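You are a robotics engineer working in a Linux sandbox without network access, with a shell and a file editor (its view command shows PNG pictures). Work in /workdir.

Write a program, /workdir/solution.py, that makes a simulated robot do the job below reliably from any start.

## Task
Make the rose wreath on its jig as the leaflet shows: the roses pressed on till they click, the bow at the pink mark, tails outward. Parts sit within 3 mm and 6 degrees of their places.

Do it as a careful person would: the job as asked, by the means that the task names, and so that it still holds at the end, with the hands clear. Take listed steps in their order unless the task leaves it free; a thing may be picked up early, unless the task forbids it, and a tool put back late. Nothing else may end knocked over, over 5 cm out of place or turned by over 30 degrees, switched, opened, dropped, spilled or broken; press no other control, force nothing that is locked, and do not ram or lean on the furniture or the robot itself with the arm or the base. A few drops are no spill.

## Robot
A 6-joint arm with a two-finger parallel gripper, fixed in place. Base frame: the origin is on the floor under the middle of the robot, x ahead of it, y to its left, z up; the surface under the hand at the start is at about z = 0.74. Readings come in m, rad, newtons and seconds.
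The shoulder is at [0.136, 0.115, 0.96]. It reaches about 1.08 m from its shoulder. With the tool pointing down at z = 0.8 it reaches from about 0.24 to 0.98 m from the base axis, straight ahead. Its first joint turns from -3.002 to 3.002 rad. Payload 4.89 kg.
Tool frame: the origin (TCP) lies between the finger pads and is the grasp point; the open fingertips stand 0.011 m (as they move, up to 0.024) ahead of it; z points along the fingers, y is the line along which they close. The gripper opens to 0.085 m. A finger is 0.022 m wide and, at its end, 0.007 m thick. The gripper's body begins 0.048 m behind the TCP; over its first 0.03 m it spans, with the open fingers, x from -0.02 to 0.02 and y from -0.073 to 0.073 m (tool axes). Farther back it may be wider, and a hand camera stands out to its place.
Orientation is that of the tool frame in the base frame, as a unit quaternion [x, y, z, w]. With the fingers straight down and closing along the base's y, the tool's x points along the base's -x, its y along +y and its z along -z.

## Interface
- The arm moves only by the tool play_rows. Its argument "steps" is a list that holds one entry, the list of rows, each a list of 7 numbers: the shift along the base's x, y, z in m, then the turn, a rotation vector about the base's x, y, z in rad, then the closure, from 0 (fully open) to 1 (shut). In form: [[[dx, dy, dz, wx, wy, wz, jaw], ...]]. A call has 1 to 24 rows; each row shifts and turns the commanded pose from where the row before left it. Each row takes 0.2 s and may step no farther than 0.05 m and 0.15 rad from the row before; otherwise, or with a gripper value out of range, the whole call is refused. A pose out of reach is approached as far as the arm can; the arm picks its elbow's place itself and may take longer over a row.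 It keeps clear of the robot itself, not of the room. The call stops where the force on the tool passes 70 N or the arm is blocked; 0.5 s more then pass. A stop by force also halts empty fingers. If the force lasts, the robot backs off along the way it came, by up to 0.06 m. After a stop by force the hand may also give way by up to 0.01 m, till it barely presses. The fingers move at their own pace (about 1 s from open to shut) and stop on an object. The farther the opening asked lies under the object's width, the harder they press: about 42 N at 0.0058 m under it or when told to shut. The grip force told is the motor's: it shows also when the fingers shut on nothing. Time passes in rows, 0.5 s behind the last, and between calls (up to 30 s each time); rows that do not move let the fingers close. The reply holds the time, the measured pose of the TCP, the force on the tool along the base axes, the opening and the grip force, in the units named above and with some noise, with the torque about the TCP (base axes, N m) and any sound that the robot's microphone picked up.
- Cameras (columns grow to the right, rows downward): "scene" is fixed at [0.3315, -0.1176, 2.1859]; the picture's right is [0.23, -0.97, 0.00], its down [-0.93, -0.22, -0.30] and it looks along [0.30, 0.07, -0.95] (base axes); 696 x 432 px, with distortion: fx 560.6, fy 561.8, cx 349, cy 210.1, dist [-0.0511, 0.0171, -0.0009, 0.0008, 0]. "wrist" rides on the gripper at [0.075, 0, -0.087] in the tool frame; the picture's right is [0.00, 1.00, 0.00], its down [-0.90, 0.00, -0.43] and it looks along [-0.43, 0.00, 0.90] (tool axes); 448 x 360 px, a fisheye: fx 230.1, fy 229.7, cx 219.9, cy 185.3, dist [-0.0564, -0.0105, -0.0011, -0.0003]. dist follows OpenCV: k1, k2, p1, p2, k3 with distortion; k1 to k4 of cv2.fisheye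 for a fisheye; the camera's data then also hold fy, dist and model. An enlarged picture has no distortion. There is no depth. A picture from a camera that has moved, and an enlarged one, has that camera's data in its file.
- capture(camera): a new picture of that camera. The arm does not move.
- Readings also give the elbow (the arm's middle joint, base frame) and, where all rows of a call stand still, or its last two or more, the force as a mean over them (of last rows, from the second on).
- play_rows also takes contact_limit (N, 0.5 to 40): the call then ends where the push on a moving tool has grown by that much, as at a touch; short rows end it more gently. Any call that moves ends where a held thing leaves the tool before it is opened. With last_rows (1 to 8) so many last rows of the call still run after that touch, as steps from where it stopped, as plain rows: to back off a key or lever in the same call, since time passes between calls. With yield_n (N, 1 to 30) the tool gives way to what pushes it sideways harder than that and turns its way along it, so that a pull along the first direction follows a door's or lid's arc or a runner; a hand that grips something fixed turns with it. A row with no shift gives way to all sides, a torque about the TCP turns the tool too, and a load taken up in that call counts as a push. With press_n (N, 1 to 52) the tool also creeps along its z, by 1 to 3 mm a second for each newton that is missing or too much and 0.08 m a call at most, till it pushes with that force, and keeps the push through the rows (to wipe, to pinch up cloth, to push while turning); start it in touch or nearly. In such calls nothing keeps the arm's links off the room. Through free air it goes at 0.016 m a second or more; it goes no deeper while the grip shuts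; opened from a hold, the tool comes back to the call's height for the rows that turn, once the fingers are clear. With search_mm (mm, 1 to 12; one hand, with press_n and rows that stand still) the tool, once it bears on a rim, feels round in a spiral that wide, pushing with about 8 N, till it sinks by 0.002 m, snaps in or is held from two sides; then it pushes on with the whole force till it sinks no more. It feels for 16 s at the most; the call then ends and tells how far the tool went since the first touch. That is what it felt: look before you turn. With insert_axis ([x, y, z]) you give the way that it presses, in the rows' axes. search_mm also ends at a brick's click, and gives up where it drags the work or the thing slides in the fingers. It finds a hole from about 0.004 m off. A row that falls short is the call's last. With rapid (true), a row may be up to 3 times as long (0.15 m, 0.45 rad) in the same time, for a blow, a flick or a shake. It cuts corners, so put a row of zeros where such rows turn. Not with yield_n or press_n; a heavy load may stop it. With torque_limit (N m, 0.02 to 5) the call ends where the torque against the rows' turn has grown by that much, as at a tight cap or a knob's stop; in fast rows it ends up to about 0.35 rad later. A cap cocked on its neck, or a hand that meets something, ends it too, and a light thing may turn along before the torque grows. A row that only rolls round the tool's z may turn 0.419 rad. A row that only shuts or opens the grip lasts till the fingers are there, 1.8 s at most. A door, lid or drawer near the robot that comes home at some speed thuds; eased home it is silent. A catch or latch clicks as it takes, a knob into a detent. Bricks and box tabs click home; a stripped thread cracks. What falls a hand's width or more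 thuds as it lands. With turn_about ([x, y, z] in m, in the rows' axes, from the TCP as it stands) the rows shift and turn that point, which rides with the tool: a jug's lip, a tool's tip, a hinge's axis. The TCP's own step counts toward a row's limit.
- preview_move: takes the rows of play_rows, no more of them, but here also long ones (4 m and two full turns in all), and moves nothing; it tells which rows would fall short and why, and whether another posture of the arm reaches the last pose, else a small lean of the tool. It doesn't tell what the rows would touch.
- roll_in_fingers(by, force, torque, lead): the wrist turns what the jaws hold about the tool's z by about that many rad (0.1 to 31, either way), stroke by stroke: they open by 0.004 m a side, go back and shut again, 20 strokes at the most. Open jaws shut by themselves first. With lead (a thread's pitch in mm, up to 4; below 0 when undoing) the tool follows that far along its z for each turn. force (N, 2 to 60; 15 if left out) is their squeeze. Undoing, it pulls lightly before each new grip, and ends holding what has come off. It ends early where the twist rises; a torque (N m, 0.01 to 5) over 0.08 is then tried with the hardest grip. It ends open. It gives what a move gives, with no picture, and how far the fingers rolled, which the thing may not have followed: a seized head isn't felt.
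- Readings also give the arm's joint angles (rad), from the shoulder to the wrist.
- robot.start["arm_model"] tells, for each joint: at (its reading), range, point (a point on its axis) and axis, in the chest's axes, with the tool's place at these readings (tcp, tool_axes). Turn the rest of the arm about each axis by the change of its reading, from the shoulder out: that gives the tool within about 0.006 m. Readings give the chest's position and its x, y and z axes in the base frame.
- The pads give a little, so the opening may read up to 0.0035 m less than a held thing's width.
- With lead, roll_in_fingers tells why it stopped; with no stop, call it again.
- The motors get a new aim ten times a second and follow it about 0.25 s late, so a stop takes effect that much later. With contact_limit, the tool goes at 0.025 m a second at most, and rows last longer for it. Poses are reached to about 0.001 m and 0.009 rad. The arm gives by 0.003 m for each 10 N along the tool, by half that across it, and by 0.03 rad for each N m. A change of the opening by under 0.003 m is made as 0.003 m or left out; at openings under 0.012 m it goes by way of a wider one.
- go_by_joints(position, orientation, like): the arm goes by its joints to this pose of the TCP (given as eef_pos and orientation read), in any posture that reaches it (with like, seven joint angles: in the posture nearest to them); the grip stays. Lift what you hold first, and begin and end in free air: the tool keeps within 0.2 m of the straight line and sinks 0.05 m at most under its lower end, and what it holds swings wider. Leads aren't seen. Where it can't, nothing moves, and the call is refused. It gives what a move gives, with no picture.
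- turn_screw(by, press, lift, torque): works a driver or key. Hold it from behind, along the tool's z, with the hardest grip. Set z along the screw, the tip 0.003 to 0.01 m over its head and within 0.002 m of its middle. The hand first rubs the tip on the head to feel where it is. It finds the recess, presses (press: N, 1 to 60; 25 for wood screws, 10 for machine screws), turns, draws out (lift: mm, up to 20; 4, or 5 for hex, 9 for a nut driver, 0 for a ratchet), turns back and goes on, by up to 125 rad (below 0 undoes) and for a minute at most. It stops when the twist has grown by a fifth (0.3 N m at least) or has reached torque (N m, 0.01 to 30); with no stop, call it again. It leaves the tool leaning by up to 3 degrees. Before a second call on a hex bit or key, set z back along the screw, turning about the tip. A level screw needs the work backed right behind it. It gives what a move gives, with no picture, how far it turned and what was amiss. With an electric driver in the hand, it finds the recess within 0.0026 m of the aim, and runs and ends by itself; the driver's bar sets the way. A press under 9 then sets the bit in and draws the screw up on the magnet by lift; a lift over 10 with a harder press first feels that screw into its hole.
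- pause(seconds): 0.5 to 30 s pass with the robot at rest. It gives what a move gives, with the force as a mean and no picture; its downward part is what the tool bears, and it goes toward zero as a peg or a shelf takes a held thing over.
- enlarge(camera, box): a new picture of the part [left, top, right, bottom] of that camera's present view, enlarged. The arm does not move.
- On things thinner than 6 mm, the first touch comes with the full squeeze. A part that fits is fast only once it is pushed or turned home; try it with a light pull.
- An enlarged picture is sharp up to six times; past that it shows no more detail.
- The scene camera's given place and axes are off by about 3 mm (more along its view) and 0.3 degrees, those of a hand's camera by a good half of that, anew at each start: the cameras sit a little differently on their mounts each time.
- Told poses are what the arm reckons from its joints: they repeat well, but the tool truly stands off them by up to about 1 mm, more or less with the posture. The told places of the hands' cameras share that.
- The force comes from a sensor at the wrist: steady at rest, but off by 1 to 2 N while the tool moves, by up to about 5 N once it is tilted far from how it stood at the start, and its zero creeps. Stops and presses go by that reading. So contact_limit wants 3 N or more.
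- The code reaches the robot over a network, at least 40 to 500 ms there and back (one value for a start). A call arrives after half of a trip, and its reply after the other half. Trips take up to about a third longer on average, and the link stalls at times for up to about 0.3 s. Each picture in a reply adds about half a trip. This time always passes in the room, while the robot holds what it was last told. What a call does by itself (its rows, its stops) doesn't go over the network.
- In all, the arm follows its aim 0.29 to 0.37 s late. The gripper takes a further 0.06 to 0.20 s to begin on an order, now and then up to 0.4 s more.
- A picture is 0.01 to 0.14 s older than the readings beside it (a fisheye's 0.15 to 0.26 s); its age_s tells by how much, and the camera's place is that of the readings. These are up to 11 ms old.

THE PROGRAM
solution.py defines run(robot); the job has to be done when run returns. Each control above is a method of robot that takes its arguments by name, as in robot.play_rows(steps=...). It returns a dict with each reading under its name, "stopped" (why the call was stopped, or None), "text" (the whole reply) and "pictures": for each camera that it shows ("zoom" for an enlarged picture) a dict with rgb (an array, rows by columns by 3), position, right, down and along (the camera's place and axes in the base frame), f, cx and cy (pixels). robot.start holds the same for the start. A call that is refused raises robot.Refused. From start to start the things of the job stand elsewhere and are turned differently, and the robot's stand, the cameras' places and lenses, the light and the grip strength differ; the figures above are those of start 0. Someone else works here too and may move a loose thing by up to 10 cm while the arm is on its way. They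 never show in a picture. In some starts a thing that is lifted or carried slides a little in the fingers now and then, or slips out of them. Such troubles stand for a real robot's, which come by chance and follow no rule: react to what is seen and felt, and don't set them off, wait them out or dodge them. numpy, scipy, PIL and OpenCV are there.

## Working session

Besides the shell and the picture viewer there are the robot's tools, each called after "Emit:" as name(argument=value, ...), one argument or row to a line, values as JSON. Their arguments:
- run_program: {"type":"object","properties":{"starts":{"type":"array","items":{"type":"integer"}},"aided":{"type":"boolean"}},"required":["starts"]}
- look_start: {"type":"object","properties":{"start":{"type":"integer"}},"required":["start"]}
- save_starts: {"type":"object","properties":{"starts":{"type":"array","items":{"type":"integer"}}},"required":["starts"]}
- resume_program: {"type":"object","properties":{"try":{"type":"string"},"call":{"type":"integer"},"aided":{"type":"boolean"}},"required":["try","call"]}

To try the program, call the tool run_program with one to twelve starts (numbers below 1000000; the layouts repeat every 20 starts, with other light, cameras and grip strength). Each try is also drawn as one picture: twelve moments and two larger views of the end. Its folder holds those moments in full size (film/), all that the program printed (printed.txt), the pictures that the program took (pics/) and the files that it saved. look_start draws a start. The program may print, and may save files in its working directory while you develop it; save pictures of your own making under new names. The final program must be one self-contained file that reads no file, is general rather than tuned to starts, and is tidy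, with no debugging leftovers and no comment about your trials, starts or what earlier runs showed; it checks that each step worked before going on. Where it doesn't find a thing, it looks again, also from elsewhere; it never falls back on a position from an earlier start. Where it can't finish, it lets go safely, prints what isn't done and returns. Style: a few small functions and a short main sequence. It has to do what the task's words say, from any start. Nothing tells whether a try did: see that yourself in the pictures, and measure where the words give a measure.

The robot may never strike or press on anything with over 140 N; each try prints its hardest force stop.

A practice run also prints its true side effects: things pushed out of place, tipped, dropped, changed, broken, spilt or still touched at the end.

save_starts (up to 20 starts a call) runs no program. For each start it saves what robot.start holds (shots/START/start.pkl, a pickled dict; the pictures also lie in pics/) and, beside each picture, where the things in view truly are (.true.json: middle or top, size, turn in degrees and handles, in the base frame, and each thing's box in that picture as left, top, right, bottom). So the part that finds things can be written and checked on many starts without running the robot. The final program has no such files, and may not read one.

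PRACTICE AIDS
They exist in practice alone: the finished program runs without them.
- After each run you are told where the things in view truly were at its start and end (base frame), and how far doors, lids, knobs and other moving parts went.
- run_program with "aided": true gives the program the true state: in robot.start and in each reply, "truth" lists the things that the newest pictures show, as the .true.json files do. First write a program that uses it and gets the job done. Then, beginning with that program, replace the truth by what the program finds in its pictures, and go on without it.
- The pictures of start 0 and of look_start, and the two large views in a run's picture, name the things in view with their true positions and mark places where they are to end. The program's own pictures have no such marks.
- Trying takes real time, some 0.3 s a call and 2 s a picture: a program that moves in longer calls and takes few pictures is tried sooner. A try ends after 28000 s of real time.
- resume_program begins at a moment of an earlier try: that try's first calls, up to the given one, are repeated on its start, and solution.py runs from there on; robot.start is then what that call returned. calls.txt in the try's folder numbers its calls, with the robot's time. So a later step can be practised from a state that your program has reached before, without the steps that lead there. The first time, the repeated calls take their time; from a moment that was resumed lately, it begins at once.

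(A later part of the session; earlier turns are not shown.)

```bash
cd /workdir; cat src/30_fit.py src/40_parts.py
```

```text
# ---------------------------------------------------------------- fitting a part's outline to pictures

@dataclass
class Lump:
    """A convex bit of a part, and up to three mixes of tones in one of which it exceeds what lies behind it."""
    points: np.ndarray
    contrasts: tuple
    whole: bool = False         # whether its outline shows also where it crosses other lumps


def lathe(*profile, centre=(0, 0, 0)):
    """Points on circles (radius, height) about an upright axis."""
    return np.vstack([polar(radius, np.arange(40) * np.pi / 20, height) for radius, height in profile]) + centre


def outline(picture, lumps, pose, spacing=0.0012):
    """Places on the outline that a part at this pose shows, their outward normals and their contrasts."""
    hulls = []
    for lump in lumps:
        points = apply(pose, lump.points)
        hulls.append(points[cv2.convexHull(np.float32(picture.project(points)), returnPoints=False)[:, 0]])
    walls = [unit(np.cross(np.roll(hull, -1, 0) - picture.eye, hull - picture.eye)) for hull in hulls]
    rows = []
    for lump, hull, wall in zip(lumps, hulls, walls):
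        loop = np.vstack([hull, hull[:1]])
        along = np.r_[0, np.cumsum(np.linalg.norm(np.cross(np.diff(loop, axis=0), unit(hull - picture.eye)), axis=1))]
        count = max(int(along[-1] / spacing), 20)
        stops = (np.arange(count) + 0.5) * along[-1] / count
        places = np.column_stack([np.interp(stops, along, axis) for axis in loop.T])
        normals = wall[np.searchsorted(along, stops) - 1]
        seen = picture.shows(places + 0.001 * normals)
        for other, other_wall in zip(lumps, walls):
            if other is not lump and not lump.whole:
                seen &= ((places + 0.001 * normals - picture.eye) @ other_wall.T).max(1) > 0
        rows.append(np.c_[places, normals, np.tile(np.resize(lump.contrasts, 9), (count, 1))][seen])
    return np.split(np.vstack(rows), (3, 6), axis=1)


def steps_across(picture, places, normals, contrasts, shifts, gap=0.0006):
    """How strongly the picture steps down along each normal, in that place's contrast, at each shift."""
    spots = places[:, None] + shifts
    inner, outer = (picture.sample(spots + side * normals[:, None], picture.tones) for side in (-gap, gap))
    return ((inner - outer) @ contrasts.reshape(-1, 3, 3).transpose(0, 2, 1)).max(-1)


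def agreement(pictures, lumps, pose):
    """How much of a part's outline lies on clear edges, from 0 to 1."""
    scores = []
    for picture in pictures:
        places, normals, contrasts = outline(picture, lumps, pose)
        if len(places):
            shifts = np.array([[-0.0005], [0], [0.0005]]) * normals[:, None]
            scores.extend(np.clip(steps_across(picture, places, normals, contrasts, shifts).max(1), 0, 1))
    return np.sum(scores) / max(len(scores), 30)


def search(pictures, lumps, poses, half, step=0.0015, plane=np.eye(4)):
    """Each pose, shifted in a plane by up to half to where it matches best; the best comes first."""
    shifts = grid(plane, half, step).reshape(-1, 3) - plane[:3, 3]
    results = []
    for pose in poses:
        score, count = np.zeros(len(shifts)), 0
        for picture in pictures:
            edge = outline(picture, lumps, pose, 0.003)
            if len(edge[0]):
                score += np.clip(steps_across(picture, *edge, shifts, 0.8 * step), -1, 1).sum(0)
                count += len(edge[0])
        results.append((score.max() / max(count, 30), shift(shifts[score.argmax()]) @ pose))
    return [pose for _, pose in sorted(results, key=lambda result: -result[0])]


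def refine(pictures, lumps, pose, slack, axes=np.eye(4), anchor=None, reaches=(0.003, 0.002, 0.0015, 0.001, 0.001)):
    """Moves a part till its outline lies on the pictures' edges.

    slack tells how freely it shifts and turns, in the given axes, away from the anchor or the first pose.
    """
    anchor, freedoms = pose if anchor is None else anchor, np.kron(np.eye(2), axes[:3, :3]) / slack
    stiffness = freedoms @ freedoms.T
    for reach in reaches:
        levers, gaps, weights = [], [], []
        offsets = np.linspace(-reach, reach, 21)
        for picture in pictures:
            places, normals, contrasts = outline(picture, lumps, pose)
            if len(places):
                steps = steps_across(picture, places, normals, contrasts, offsets[:, None] * normals[:, None])
                peaks = np.maximum(steps - 0.6 * steps.max(1, keepdims=True), 0) + 1e-9
                levers.append(np.c_[normals, np.cross(places - pose[:3, 3], normals)])
                gaps.append(peaks @ offsets / peaks.sum(1))
                weights.append(np.clip(steps.max(1), 0, 1) ** 2 / 0.0012 ** 2)
        if not levers:
            break
        levers, gaps, weights = map(np.concatenate, (levers, gaps, weights))
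        step = np.zeros(6)
        for _ in range(4):
            trust = weights / (1 + ((gaps - levers @ step) / (0.4 * reach)) ** 2)
            step = np.linalg.solve(levers.T * trust @ levers + stiffness,
                                   levers.T * trust @ gaps + stiffness @ difference(pose, anchor))
        pose = advance(pose, step)
    return pose


def best_fit(pictures, lumps, poses):
    """The one of the poses that agrees best with the pictures, and how well it does."""
    return max(((pose, agreement(pictures, lumps, pose)) for pose in poses), key=lambda option: option[1])


def novelty(picture, earlier):
    """How much each pixel differs, from 0 to 1, from an earlier picture taken at the same place."""
    pixels = np.dstack(np.indices(picture.tones.shape[:2])[::-1])
    tones = picture.tones - earlier.sample(picture.on_plane(pixels, 0.775 * Z), earlier.tones)
    change = cv2.GaussianBlur(np.abs(tones - np.median(tones, (0, 1))), (0, 0), 1.2) / np.float32([0.3, 0.1, 0.1])
    return np.clip(change.max(-1) - 0.5, 0, 1)


def tinted(picture, tint, bare):
    """How nearly each pixel has a tint, from 0 to 1; bare is the tone of the table."""
    middle, spread = np.float32(tint)
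    return np.exp(-(((picture.tones[..., 1:] - bare[1:] - middle) / spread) ** 4).sum(-1))


def coverage(pictures, masks, points):
    """For each cloud of points, how much more of the masks than of the rest it covers, seen by the cameras."""
    scores = 0
    for picture, mask in zip(pictures, masks):
        u, v = np.moveaxis(picture.project(points) * np.linalg.norm(points.mean(1) - picture.eye, axis=1)[:, None, None], -1, 0)
        u, v = u - u.mean(1, keepdims=True), v - v.mean(1, keepdims=True)
        area = np.sqrt((u * u).sum(1) * (v * v).sum(1) - (u * v).sum(1) ** 2) / picture.focal.prod()
        scores += area * (picture.sample(points, mask).mean(1) - 0.4)
    return scores / points.var(1).sum(1) / points.shape[1]


def fill_masks(pictures, masks, clouds, region, upright):
    """Poses that put each cloud of points on its masks (one for each picture), the best first.

    The first cloud is the main one, and its middle is sought among the region's points.
    upright is the range in which the cosine of the tilt is to lie.
    """
    random, middle = np.random.default_rng(0), clouds[0].mean(0)
    solid = np.min([picture.sample(region, cv2.GaussianBlur(mask, (0, 0), 2))
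                    for picture, mask in zip(pictures, masks[0])], 0).ravel() ** 3
    if solid.sum() < 10:
        return []
    places = random.choice(region.reshape(-1, 3), 4000, p=solid / solid.sum())
    attitudes = Rotation.from_quat(random.normal(size=(4000, 4)))
    for scale, count in zip(np.geomspace(1, 0.1, 30), np.geomspace(400, 10, 30).astype(int)):
        turns = attitudes.as_matrix().transpose(0, 2, 1)
        scores = -abs(turns[:, 2, 2] - np.clip(turns[:, 2, 2], *upright)).reshape(-1, 10)
        for cloud, layers, weight in zip(clouds, masks, (1, 0.3)):
            layers = [cv2.GaussianBlur(layer, (0, 0), 1 + 4 * scale) for layer in layers]
            scores += weight * coverage(pictures, layers, (cloud - middle) @ turns + places[:, None]).reshape(-1, 10)
        best = (10 * np.arange(len(scores)) + scores.argmax(1))[np.argsort(-scores.max(1))][:count].repeat(10)
        jolts = random.normal(size=(len(best), 6)) * scale * (np.arange(len(best)) % 10 > 0)[:, None]
        places, attitudes = places[best] + 0.008 * jolts[:, :3], Rotation.from_rotvec(0.3 * jolts[:, 3:]) * attitudes[best]
    return [nudge(step) @ shift(-middle) for step in np.c_[places, attitudes.as_rotvec()][::10]]


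# ---------------------------------------------------------------- the parts

RING_RADIUS, ARC_TOP, COLLAR_TOP = 0.088, 0.022, 0.012
ROUND = 24                      # in so many turns a round part is tried
TAN, DARK, RED = (0.5, 3, 0), (-1, 0, 0), (0, 1, -0.5)
CRIMSON = (0, 2, -2), (-0.7, 0, 0), (-0.7, 0, -2)
DARK_GREEN = (0, -3, 0), (-0.8, 0, 0)
GREEN, BROWN = ((0, -4, 0), (0.5, 0, -1.2)), ((-0.8, 4, 2), (-0.5, 0, -1.2))
CREAM = (1, -7, 0), (-1, -5, 0), (0.5, 0, -1.2)

# Tints against the table's, as (red against green, green against blue): their middle and their spread.
BOXWOOD, LEAF = ((-0.47, 0.25), (0.22, 0.4)), ((-0.45, 0.1), (0.2, 0.17))
PETAL, FRUIT = ((0.55, -0.38), (0.55, 0.22)), ((1.8, -0.4), (0.95, 0.45))
STEM, RIBBON = ((0.18, 0.05), (0.11, 0.22)), ((-0.15, -0.03), (0.12, 0.16))


def millimetres(*rows):
    return np.array(rows) / 1000


def mirrored(points, axis):
    return points - 2 * np.outer(points @ axis, axis)


def arc_lumps(spread, outer, inner):
    """The three lined holes of an arc; its origin is under the middle one, x points outward."""
    lumps = []
    for angle, radii in ((-spread, (outer, inner)), (0, (0.006, 0.0032)), (spread, (outer, inner))):
        centre = polar(RING_RADIUS, angle, 0.0215) - RING_RADIUS * X
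        lumps += [Lump(lathe((radius, 0), centre=centre), tone, True) for radius, tone in zip(radii, (TAN, DARK))]
    return lumps


def collar_lumps():
    """Five leaves round a hub; x points along a leaf."""
    edge = millimetres((11.2, 6, 3.7), (15.3, 10.4, 4.9), (27.3, 12.8, 6.4), (37.9, 7.7, 6.3), (44.3, 0, 5.4))
    leaf = np.vstack([edge, mirrored(edge, Y)])
    return [Lump(apply(turn(Z, k * 2 * np.pi / 5), leaf), GREEN) for k in range(5)] + [
        Lump(lathe((0.0108, 0), (0.0108, COLLAR_TOP)), GREEN)]


def rose_lumps():
    """The bloom and the calyx that it stands on."""
    return [Lump(lathe(*millimetres((12, 9), (17, 16), (21.5, 23), (26, 31.2), (17.3, 41.3))), CRIMSON, True),
            Lump(lathe(*millimetres((11.5, 0), (12, 8))), DARK_GREEN)]


def stem_lumps():
    """A pick's stem and shoulder; its origin is where the two meet."""
    return [Lump(lathe(*millimetres((1.7, -19), (3, -17), (3, 0))), BROWN),
            Lump(lathe(*millimetres((7.4, 0), (7.4, 10))), BROWN)]


def berry_lumps():
    head = lathe(*millimetres((14.1, 15.5), (15.7, 21), (15.1, 29), (10.9, 35), (4, 39.9)))
    return stem_lumps() + [Lump(head, RED)]


def bow_lumps():
    """The knot, and on each side a loop and the two points of a tail; x points along the tails."""
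    knot = millimetres((10.9, 4.7, 14.8), (7.9, 7.7, 14.8), (7.9, 4.7, 11.8), (10.9, 4.7, 26.5), (7.9, 7.7, 26.5),
                       (7.9, 4.7, 29.5))
    loop = millimetres((6.9, 7, 21.3), (14, 25.7, 13.6), (14, 25.7, 28.1), (16.1, 32.6, 14.5), (16.1, 32.6, 27.2),
                       (16.1, 34.6, 20.7), (0, 37.8, 20.7))
    knot, loop = (np.vstack([half, mirrored(half, X)]) for half in (knot, loop))
    outer = millimetres((10, 8.4, 18.2), (10, 3.9, 18.2), (48.1, 19.8, 11.8), (57.2, 32.9, 10.3))
    inner = millimetres((10, -0.7, 18.2), (10, 3.9, 18.2), (48.1, 19.8, 11.8), (56.9, 14.2, 10.3))
    sides = [points for side in (loop, outer, inner) for points in (side, mirrored(side, Y))]
    return stem_lumps() + [Lump(points, CREAM) for points in (np.vstack([knot, mirrored(knot, Y)]), *sides)]


@dataclass
class Hold:
    """A way to pinch a part: at a frame of the part whose y is the line of closing and whose z is up."""
    frame: np.ndarray
    width: float
    depth: float                # how far the fingertips should go past the frame
    leans: range                # the hand's leans about the line of closing that hold, in degrees
    fitting: tuple = (0,)       # those with which the part can be put in its place, the best first
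    floor: float = None         # the height in the part's frame above which the fingertips must stay

    @property
    def opening(self):
        return min(self.width + 0.018, FULL_OPENING)


@dataclass
class Kind:
    """A kind of part. Its origin is the point that sits on its seat, with z up."""
    name: str
    lumps: list
    colour: str                 # its layer on the table's map
    tints: list                 # pairs of a tint and the slice of its shapes that has it, the main one first
    patch: list                 # convex shapes that cover its colour on the table's map
    rests: list                 # how it lies on the table about that patch's origin, the handiest first
    holds: list
    plunge: float               # how far it goes down from meeting its seat's rim to sitting
    alike: int                  # in how many turns about z it looks the same
    size: float                 # the radius of a picture that shows it
    perches: list = field(default_factory=list)     # other ways in which it may be found
    sure: float = 0.55          # the agreement of its outline that tells it from other things
    shapes: list = None         # convex shapes that make up its body, where its lumps don't

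    def __post_init__(self):
        self.shapes = self.shapes or [lump.points for lump in self.lumps]
        thinned = [points[::(1 if len(points) < 40 else 7)] for points in self.shapes]
        self.body = np.vstack(thinned)
        self.clouds = [np.vstack([0.85 * points + 0.15 * points.mean(0) for points in thinned[which]])
                       for _, which in self.tints]

    def turns(self, pose):
        """All poses in which the part looks as at this one."""
        return [pose @ turn(Z, 2 * np.pi * k / self.alike) for k in range(self.alike)]

    def sits(self, pose, seat):
        """Whether a part at this pose sits in a seat."""
        spin = 0 if self.alike == ROUND else wrap(heading(pose[:3, 0]) - heading(seat[:3, 0]), 2 * np.pi / self.alike)
        return np.linalg.norm((pose - seat)[:3, 3]) < 0.0028 and np.hypot(np.arccos(min(pose[2, 2], 1)), spin) < 0.09


def ring_piece(length, height=ARC_TOP):
    """Convex shapes that make up the ring to both sides of an arc's origin."""
    ends = np.linspace(-length, length, 7)
    return [np.array([polar(RING_RADIUS + side, angle, z) - RING_RADIUS * X
                      for side in (-0.02, 0.02) for angle in span for z in (0, height)]) for span in zip(ends, ends[1:])]


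def holds(height, yaws, *how, **more):
    return [Hold(shift(0, 0, height) @ turn(Z, np.radians(yaw)), *how, **more) for yaw in yaws]


def lying(height, degrees, point):
    """A part tilted about its y, with a point of it at a height over the patch's origin."""
    return shift(0, 0, height) @ turn(Y, np.radians(degrees)) @ shift(-np.array(point))


UPRIGHT = np.eye(4)
DOWELS = [lathe((0.004, 0.045), centre=polar(RING_RADIUS, angle) - RING_RADIUS * X) for angle in (-np.pi / 4, np.pi / 4)]
ARC_HOLDS = (holds(0.018, (-90, 90), 0.0391, 0.013, (-15, 0, 15))
             + holds(0.018, (-90, 90), 0.043, 0.013, (-45, -30, 30, 45), ()))
DOWELLED_ARC = Kind("dowelled arc", arc_lumps(np.pi / 8, 0.0063, 0.0034), "green", [(BOXWOOD, slice(6))], ring_piece(0.59), [UPRIGHT],
                    ARC_HOLDS, 0.015, 1, 0.1, sure=0.78, shapes=ring_piece(0.59) + ring_piece(0.98, 0.011) + DOWELS)
PLAIN_ARC = Kind("plain arc", arc_lumps(np.pi / 4, 0.0072, 0.0045), "green", [(BOXWOOD, slice(6))], ring_piece(0.98), [UPRIGHT],
                 ARC_HOLDS, 0.034, 1, 0.11, shapes=ring_piece(0.98))
COLLAR = Kind("leaf collar", collar_lumps(), "green", [(LEAF, slice(6))], [lathe((0.034, 0))], [UPRIGHT],
              holds(0.012, (0, 18, 36, 54), 0.0206, 0.009, range(-48, 49, 12), floor=0.003), 0.023, 5, 0.065)
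ROSE = Kind("rose", rose_lumps(), "red", [(PETAL, slice(1)), (BOXWOOD, slice(1, 2))], [lathe((0.025, 0))], [UPRIGHT, lying(0.0214, 65, (0, 0, 0.026))],
            holds(0.026, (0,), 0.0492, 0.011, range(-135, 136, 15)), 0.011, ROUND, 0.055,
            [lying(0.0231, 131, (0, 0, 0.026)), lying(0.016, 180, (0, 0, 0.026))], sure=0.5)
BERRY = Kind("berry pick", berry_lumps(), "red", [(FRUIT, slice(2, 3)), (STEM, slice(2))], [lathe((0.015, 0))], [lying(0.0157, 90, (0, 0, 0.026))],
             holds(0.024, (0,), 0.032, 0.011, range(-150, 151, 15), (45, 60, 30))
             + holds(-0.001, (0,), 0.0148, 0.008, (-120, -105, -90, 90, 105, 120), ())
             + [Hold(shift(0, 0, 0.0105) @ turn(X, side * np.pi / 2), 0.059, 0.011, (0,), ()) for side in (-1, 1)],
             0.019, ROUND, 0.06,
             [lying(height, tilt, (0, 0, 0.026)) for height, tilt in ((0.017, 70), (0.022, 95), (0.018, 130))])
BOW = Kind("bow", bow_lumps(), "cream", [(RIBBON, slice(2, 9)), (STEM, slice(2))], [lathe((0.028, 0))], [lying(0.0176, 28, (0, 0, 0)) @ shift(-0.018, 0, -0.0096)],
           holds(0.026, (-90, 90), 0.022, 0.007, range(-45, 46, 15), floor=0.017)
           + holds(0.021, (0, 180), 0.072, 0.009, range(-150, 151, 15), ()), 0.019, 1, 0.075, [shift(-0.01, 0, 0.028)])
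```

```bash
cd /workdir; cat src/50_table.py src/70_main.py
```

```text
# ---------------------------------------------------------------- what lies on the table

def find_leaflet(picture):
    """The pose of the middle of the leaflet's lower edge."""
    card = [Lump(np.array([rise * LEAFLET_RISE + side * LEAFLET_HALF * Y for rise in (0, 0.6) for side in (-1, 1)]),
                 (0.5, -3, -1))]
    guesses = [shift(LEAFLET_FOOT) @ turn(Z, yaw) for yaw in np.linspace(-0.08, 0.08, 9)]
    pose = search([picture], card, guesses, (0.03, 0.08), 0.003)[0]
    return refine([picture], card, pose, (0.01, 0.01, 1e-4, 1e-4, 1e-4, 0.1), reaches=(0.004, 0.003, 0.002))


class Table:
    """A map of the table's top: for each colour, the cells where a thing of that colour was last seen."""

    STEP = 0.002
    SEEN_AT = {"green": 0.013, "red": 0.024, "brown": 0.024, "cream": 0.03}
    TOPS = {"green": 0.024, "red": 0.043, "brown": 0.029, "cream": 0.058}

    def __init__(self, leaflets):
        self.leaflets = leaflets
        self.cells = grid(shift(np.mean(TABLE_X), 0, TABLE), (np.ptp(TABLE_X) / 2, TABLE_Y[1]), self.STEP)
        self.layers = {colour: np.zeros(self.cells.shape[:2], np.uint8) for colour in self.TOPS}
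        self.built, self.jig_pictures = [], []
        self.tone = np.zeros(3, np.float32)

    def sees(self, picture, points):
        """Which points a picture shows with the bare table behind them."""
        under = points + (points - picture.eye) * (points[..., 2:] - TABLE) / (picture.eye[2] - points[..., 2:])
        seen = picture.shows(points, 0.005) & (np.hypot(under[..., 0], under[..., 1]) > JIG_RADIUS + 0.008)
        seen &= (under[..., 0] > TABLE_X[0]) & (under[..., 0] < TABLE_X[1]) & (abs(under[..., 1]) < TABLE_Y[1] + 0.01)
        seen &= np.hypot(points[..., 0], points[..., 1]) > JIG_RADIUS + 0.004
        for share in (0, 0.05, 0.1, 0.2, 0.4):
            seen[seen] = leaflet_gap(under[seen] + share * (picture.eye - under[seen]), self.leaflets) > 0.003
        return seen & (picture.sample(points, self.unbuilt(picture, self.layers)) > 0)

    def unbuilt(self, picture, colours):
        """Which pixels of a picture are clear of the fitted parts of these colours."""
        clear = np.ones(picture.rgb.shape[:2], np.uint8)
        for kind, seat in self.built:
            if kind.colour in colours:
                cv2.fillConvexPoly(clear, cv2.convexHull(np.int32(picture.project(apply(seat, kind.body)))), 0)
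        return cv2.erode(clear, np.ones((7, 7)))

    def coloured(self, colour, tones, seen):
        """Which cells have a colour, by the tones seen in them."""
        _, red, yellow = np.moveaxis(tones - self.tone, -1, 0)
        if colour == "green":
            return red < -0.28
        if colour == "red":         # in deep shade a rose is all but black
            return red - yellow > np.where(tones[..., 0] < -1, -0.15, 0.4)
        if colour == "brown":
            return (red > 0.09) & (yellow > 0.13)
        # The cream bow is hardly paler than the table, but full of sharp edges.
        sharp = abs(cv2.Laplacian(cv2.GaussianBlur(tones[..., 0], (0, 0), 0.8), -1, ksize=3)) > 0.22
        others = cv2.dilate(self.layers["green"] | self.layers["red"], ring_kernel(0, 0.016, self.STEP))
        inland = (abs(self.cells[..., 1]) < 0.505) & (self.cells[..., 0] > TABLE_X[0] + 0.025)
        return (cv2.GaussianBlur(np.float32(sharp & seen & inland), (0, 0), 4) > 0.5) & (others == 0)

    def update(self, picture):
        for colour, height in self.SEEN_AT.items():
            points = self.cells + height * Z
            seen = self.sees(picture, points)
            if seen.sum() > 500:
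                tones = picture.sample(points, cv2.GaussianBlur(picture.tones, (0, 0), 0.8))
                self.tone = np.median(tones[seen], 0)
                speck = np.ones((3, 3) if colour in ("green", "red") else (5, 5))
                found = cv2.morphologyEx(np.uint8(self.coloured(colour, tones, seen) & seen), cv2.MORPH_OPEN, speck)
                self.layers[colour][seen] = found[seen]

    def painted(self, shapes, margin, cells=None):
        """Which cells lie under any of the convex shapes, or within margin of one."""
        cells = self.cells if cells is None else cells
        mask = np.zeros(cells.shape[:2], np.uint8)
        for points in shapes:
            corners = np.int32(np.round((points - cells[0, 0])[:, 1::-1] / self.STEP))
            cv2.fillConvexPoly(mask, cv2.convexHull(corners), 1)
        return cv2.dilate(mask, ring_kernel(0, margin, self.STEP)) > 0

    def patches(self, kind):
        """Poses on the table where the map shows a patch like this kind's, the likeliest first."""
        cells = grid(np.eye(4), 0.11, self.STEP)
        yaws = np.arange(60 if len(kind.patch) > 1 else 1) * np.pi / 30
        scores = []
        for yaw in yaws:
            inner, outer = (self.painted(apply(turn(Z, yaw), kind.patch), margin, cells) for margin in (0, 0.016))
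            mould = cv2.GaussianBlur(np.float32((inner - 0.5 * (outer & ~inner)) / inner.sum()), (0, 0), 2)
            scores.append(cv2.filter2D(self.layers[kind.colour], cv2.CV_32F, mould, borderType=cv2.BORDER_CONSTANT))
        best, patches = np.max(scores, 0), []
        while best.max() > 0.25 and len(patches) < 6:
            i, j = np.unravel_index(best.argmax(), best.shape)
            patches.append(shift(self.cells[i, j]) @ turn(Z, yaws[np.argmax([score[i, j] for score in scores])]))
            best[self.painted(apply(patches[-1], kind.patch), 0.012)] = 0
        return patches

    def remove(self, kind, pose):
        for colour in (kind.colour, "cream"):
            self.layers[colour][self.under(kind, pose, 0.04 if kind is BOW else 0.009)] = 0

    def under(self, kind, pose, margin=0.0):
        return self.painted([apply(pose, points) for points in kind.shapes], margin)

    def posts(self, near, radius=0.22):
        """All that stands round a point, as upright cylinders (x, y, top, radius)."""
        tops = np.max([self.layers[colour] * (TABLE + top) for colour, top in self.TOPS.items()], 0)
        for points in (apply(seat, points) for kind, seat in self.built for points in kind.shapes):
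            tops = np.maximum(tops, self.painted([points], 0) * points[:, 2].max())
        posts = np.dstack([self.cells[..., :2], tops, np.full_like(tops, 0.003)])[::3, ::3].reshape(-1, 4)
        posts = posts[(posts[:, 2] > 0) & (np.linalg.norm(posts[:, :2] - near[:2], axis=1) < radius)]
        return np.vstack([posts, [0, 0, JIG_TOP, JIG_RADIUS]])


def survey(arm, table, sight=-Z):
    """Looks the whole table over."""
    stations = [(0.14, 0.34), (-0.24, 0.34), (-0.22, 0), (-0.24, -0.34), (0.14, -0.34)]
    for x, y in stations if arm.tool[1, 3] > 0 else stations[::-1]:
        table.update(arm.view(np.array([x, y, TABLE]), 0.28, sight))


def look_round(arm, point, radius):
    """Pictures of a point from above and from two sides."""
    away, pictures = heading(point - arm.base[:3, 3]), []
    for sight in [-Z] + [polar(np.sin(0.55), away + aside, -np.cos(0.55)) for aside in (-1, 1)]:
        pictures.append(arm.view(point, radius, sight, pictures))
    return pictures


def match(pictures, kind, patch):
    """The pose in which a part near a patch best fits the pictures, and how well it does."""
    guesses = []
    for rest in kind.rests + kind.perches:
        period = 2 * np.pi / (kind.alike if rest[2, 2] > 0.999 else 1)
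        yaws = np.linspace(-0.24, 0.24, 17) if len(kind.patch) > 1 else np.arange(0, period, 0.105)
        poses = [patch @ turn(Z, yaw) @ rest for yaw in yaws]
        guesses += search(pictures[:1], kind.lumps, poses, 0.4 * kind.size, 0.002)[:8]
    guesses = search(pictures, kind.lumps, guesses, 0.003)[:4]
    slack = (0.01, 0.01, 0.003, 0.05, 0.05, 0.1)
    return best_fit(pictures, kind.lumps, [refine(pictures, kind.lumps, pose, slack) for pose in guesses])


def match_tumbled(pictures, table, kind, centre, half, where=(1, 1, 1)):
    """The best pose, in any attitude and at any height, of a part that lies round a point, and how well it fits.

    where may hold a mask for each picture, of the pixels that can belong to the part.
    """
    region = np.vstack([grid(shift(*centre[:2], z), half, 0.005) for z in np.arange(TABLE + 0.005, 0.85, 0.005)])
    masks = [[tinted(picture, tint, table.tone) * mask for picture, mask in zip(pictures, where)] for tint, _ in kind.tints]
    slack, reaches = (0.01, 0.01, 0.01, 0.3, 0.3, 0.3), (0.005, 0.004, 0.003, 0.002, 0.0015, 0.001)
    poses = [refine(pictures, kind.lumps, pose, slack, reaches=reaches)
             for upright in ((0.8, 1), (0, 0.8), (-0.8, 0), (-1, -0.8))
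             for pose in fill_masks(pictures, masks, kind.clouds, region, upright)]
    fits = [(pose, agreement(pictures, kind.lumps, pose)) for pose in poses if apply(pose, kind.body)[:, 2].min() > TABLE - 0.006]
    return max(fits, key=lambda fit: fit[1] + 0.02 * fit[0][2, 2], default=(None, 0))


def look_at_jig(arm):
    return look_round(arm, 0.78 * Z, 0.17)


def find_on_jig(arm, table, kind):
    """The pose of a loose part that lies on the jig, or None. It is sought first where the picture has changed."""
    overview = look_at_jig(arm)
    changed = list(map(novelty, overview, table.jig_pictures))
    for where in (changed, [table.unbuilt(picture, [kind.colour]) for picture in overview]):
        pose, fit = match_tumbled(overview, table, kind, 0 * Z, 0.15, where)
        if fit > 0.35 and not any(np.linalg.norm((pose - seat)[:3, 3]) < 0.005 for _, seat in table.built):
            pictures = look_round(arm, apply(pose, kind.body.mean(0)), kind.size)
            pose = refine(pictures, kind.lumps, pose, (0.005, 0.005, 0.005, 0.2, 0.2, 0.2))
            if agreement(pictures, kind.lumps, pose) > (0.45 if where is changed else kind.sure):
                return pose
    return None


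def identify(arm, table, kind, patch):
    """The pose of the part of this kind that makes a patch on the map; the patch is taken off the map."""
    pictures = look_round(arm, apply(patch, 0.025 * Z), kind.size)
    pose, fit = match(pictures, kind, patch)
    if fit < 0.7:
        tumbled = match_tumbled(pictures, table, kind, patch[:3, 3], 0.03)
        pose, fit = tumbled if tumbled[1] > fit + 0.1 else (pose, fit)
    if fit < kind.sure:
        raise Trouble(f"this is no {kind.name}")
    table.remove(kind, pose)
    return pose


def find_on_table(arm, table, kind, last_seen):
    """The pose of a loose part that lies on the table, or None. It is sought first where one was last seen."""
    places, tried = [patch[:3, 3] for patch in table.patches(kind)], []
    for place in places if last_seen is None else [last_seen] + places:
        with suppress(Trouble):
            table.update(arm.view(np.r_[place[:2], TABLE], 0.17))
        nearby = [patch for patch in table.patches(kind) if np.linalg.norm(patch[:2, 3] - place[:2]) < 0.13]
        for patch in sorted(nearby[:3], key=lambda patch: np.linalg.norm(patch[:2, 3] - place[:2]))[:2]:
            if not any(alike(patch, other) for other in tried):
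                tried.append(patch)
                with suppress(Trouble):
                    return identify(arm, table, kind, patch)
    return None


def locate(arm, table, kind, last_seen=None):
    """Finds a loose part of this kind, if need be with new looks at the whole table, and tells its pose."""
    pose = find_on_jig(arm, table, kind) if last_seen is not None and np.hypot(*last_seen[:2]) < 0.25 else None
    for sight in (None, unit(X - 3 * Z), unit(Y - 3 * Z), unit(-X - 2 * Y - 6 * Z)):
        if pose is None and sight is not None:
            survey(arm, table, sight)
        pose = find_on_table(arm, table, kind, last_seen) if pose is None else pose
        pose = find_on_jig(arm, table, kind) if pose is None else pose
        if pose is not None:
            return pose
    raise Hopeless(f"no {kind.name} is in sight")


# ---------------------------------------------------------------- the job

def on_ring(degrees, height):
    return turn(Z, np.radians(degrees)) @ shift(RING_RADIUS, 0, JIG_TOP + height)


def leaflet_steps():
    """The leaflet's steps in their order: a kind of part and the seats that it fills."""
    dowels = (45, -45, 135, -135)
    return [(DOWELLED_ARC, [on_ring(angle, 0) for angle in (90, -90)]),
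            (PLAIN_ARC, [on_ring(angle, 0) for angle in (0, 180)]),
            (COLLAR, [on_ring(angle, ARC_TOP) @ turn(Z, np.radians(-90 - angle)) for angle in dowels]),
            (ROSE, [on_ring(angle, ARC_TOP + COLLAR_TOP) for angle in dowels]),
            (BERRY, [on_ring(angle, ARC_TOP) for angle in (90, -90)]),
            (BOW, [on_ring(180, ARC_TOP)])]


def free_hand(arm, table, seats):
    """Lays down what the hand still holds and goes into free air. Tells where the part may be now."""
    with suppress(Trouble):
        if arm.load and arm.grip(0) > 0.01:
            rise(arm)
            return set_down(arm, table, seats)[:3, 3]
        arm.load = None
    with suppress(Trouble):
        if arm.load:
            arm.line(shift(0, 0, TABLE - arm.lowest(arm.tool)) @ arm.tool, pace=0.003, contact_limit=4)
    place = arm.tool[:3, 3]
    let_go(arm)
    return place


def uncover(arm, table, kind, part):
    """Moves aside a berry pick that lies on a part, and tells whether there was one."""
    covered = table.under(kind, part) & (table.layers["red"] > 0)
    if kind is BERRY or covered.sum() < 40:
        return False
    place = table.cells[covered].mean(0)
    berry, fit = match_tumbled(look_round(arm, place + 0.025 * Z, BERRY.size), table, BERRY, place, 0.04)
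    if fit > BERRY.sure:
        place_part(arm, table, BERRY, [], apply(berry, 0.025 * Z))
    return fit > BERRY.sure


def move_part(arm, table, kind, part, seats, failed):
    """Takes a part to a seat or, where it can't go straight there, to a free spot. Tells its new pose."""
    cost, tool, load = plan_grasp(arm, table, kind, part, seats, failed)
    if cost == np.inf:
        raise Trouble(f"the {kind.name} is out of reach")
    failed.append(tool)
    pick_up(arm, tool, load)
    failed.pop()
    return set_down(arm, table, seats) if load.seat is None else insert(arm, table)


def seat_taken(arm, kind, part, seats):
    """The number of the seat that a part at this pose fills, or None. A rose must also have clicked."""
    if kind is not ROSE or "snap" in arm.heard:
        return next((number for number, seat in enumerate(seats) if kind.sits(part, seat)), None)


def place_part(arm, table, kind, seats, last_seen=None):
    """Fills one of the seats and takes it off their list; with no seats, moves a part aside."""
    failed, arm.heard = [], ""
    for attempt in range(12):
        try:
            part = locate(arm, table, kind, last_seen)
            if seat_taken(arm, kind, part, seats) is None and not uncover(arm, table, kind, part):
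                part = move_part(arm, table, kind, part, seats, failed)
            last_seen, number = part[:3, 3], seat_taken(arm, kind, part, seats)
            if not seats:
                return table.update(arm.view(last_seen, 0.17))
            if number is not None and check_seated(arm, table, kind, seats[number]):
                return seats.pop(number)
        except (Trouble, arm.robot.Refused) as trouble:
            print(f"Trying again: {trouble}.")
            last_seen = free_hand(arm, table, seats)
    raise Hopeless(f"the {kind.name} can't be put in its place")


def reopen_seats(arm, table, steps):
    """Puts back on their lists the seats of those uppermost parts that no longer sit in them."""
    for kind, seats in steps:
        for number, (fitted, seat) in reversed(list(enumerate(table.built))):
            if fitted is kind and kind.colour != "green" and not is_seated(arm, kind, seat, table.jig_pictures):
                print(f"A {kind.name} has come off.")
                seats.append(table.built.pop(number)[1])


def make_wreath(arm, table, steps):
    """Fills the seats, always one of the earliest step that has any left."""
    for _ in range(24):
        kind, seats = next(((kind, seats) for kind, seats in steps if seats), (None, None))
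        if not seats:
            return
        place_part(arm, table, kind, seats)
        reopen_seats(arm, table, steps)
    raise Hopeless("the parts don't stay in their places")


def run(robot):
    arm, steps = Arm(robot), leaflet_steps()
    try:
        find_jig(arm)
        calibrate(arm)
        arm.leaflets = [find_leaflet(arm.view(np.array([0.22, 0, 0.8]), 0.33, unit(5 * X - 8 * Z)))]
        table = Table(arm.leaflets)
        table.jig_pictures = look_at_jig(arm)
        survey(arm, table)
        make_wreath(arm, table, steps)
        print("The wreath is made.")
    except (Trouble, Hopeless, robot.Refused) as trouble:
        print(f"Stopped: {trouble}. Not fitted: {', '.join(kind.name for kind, seats in steps for _ in seats)}.")
```

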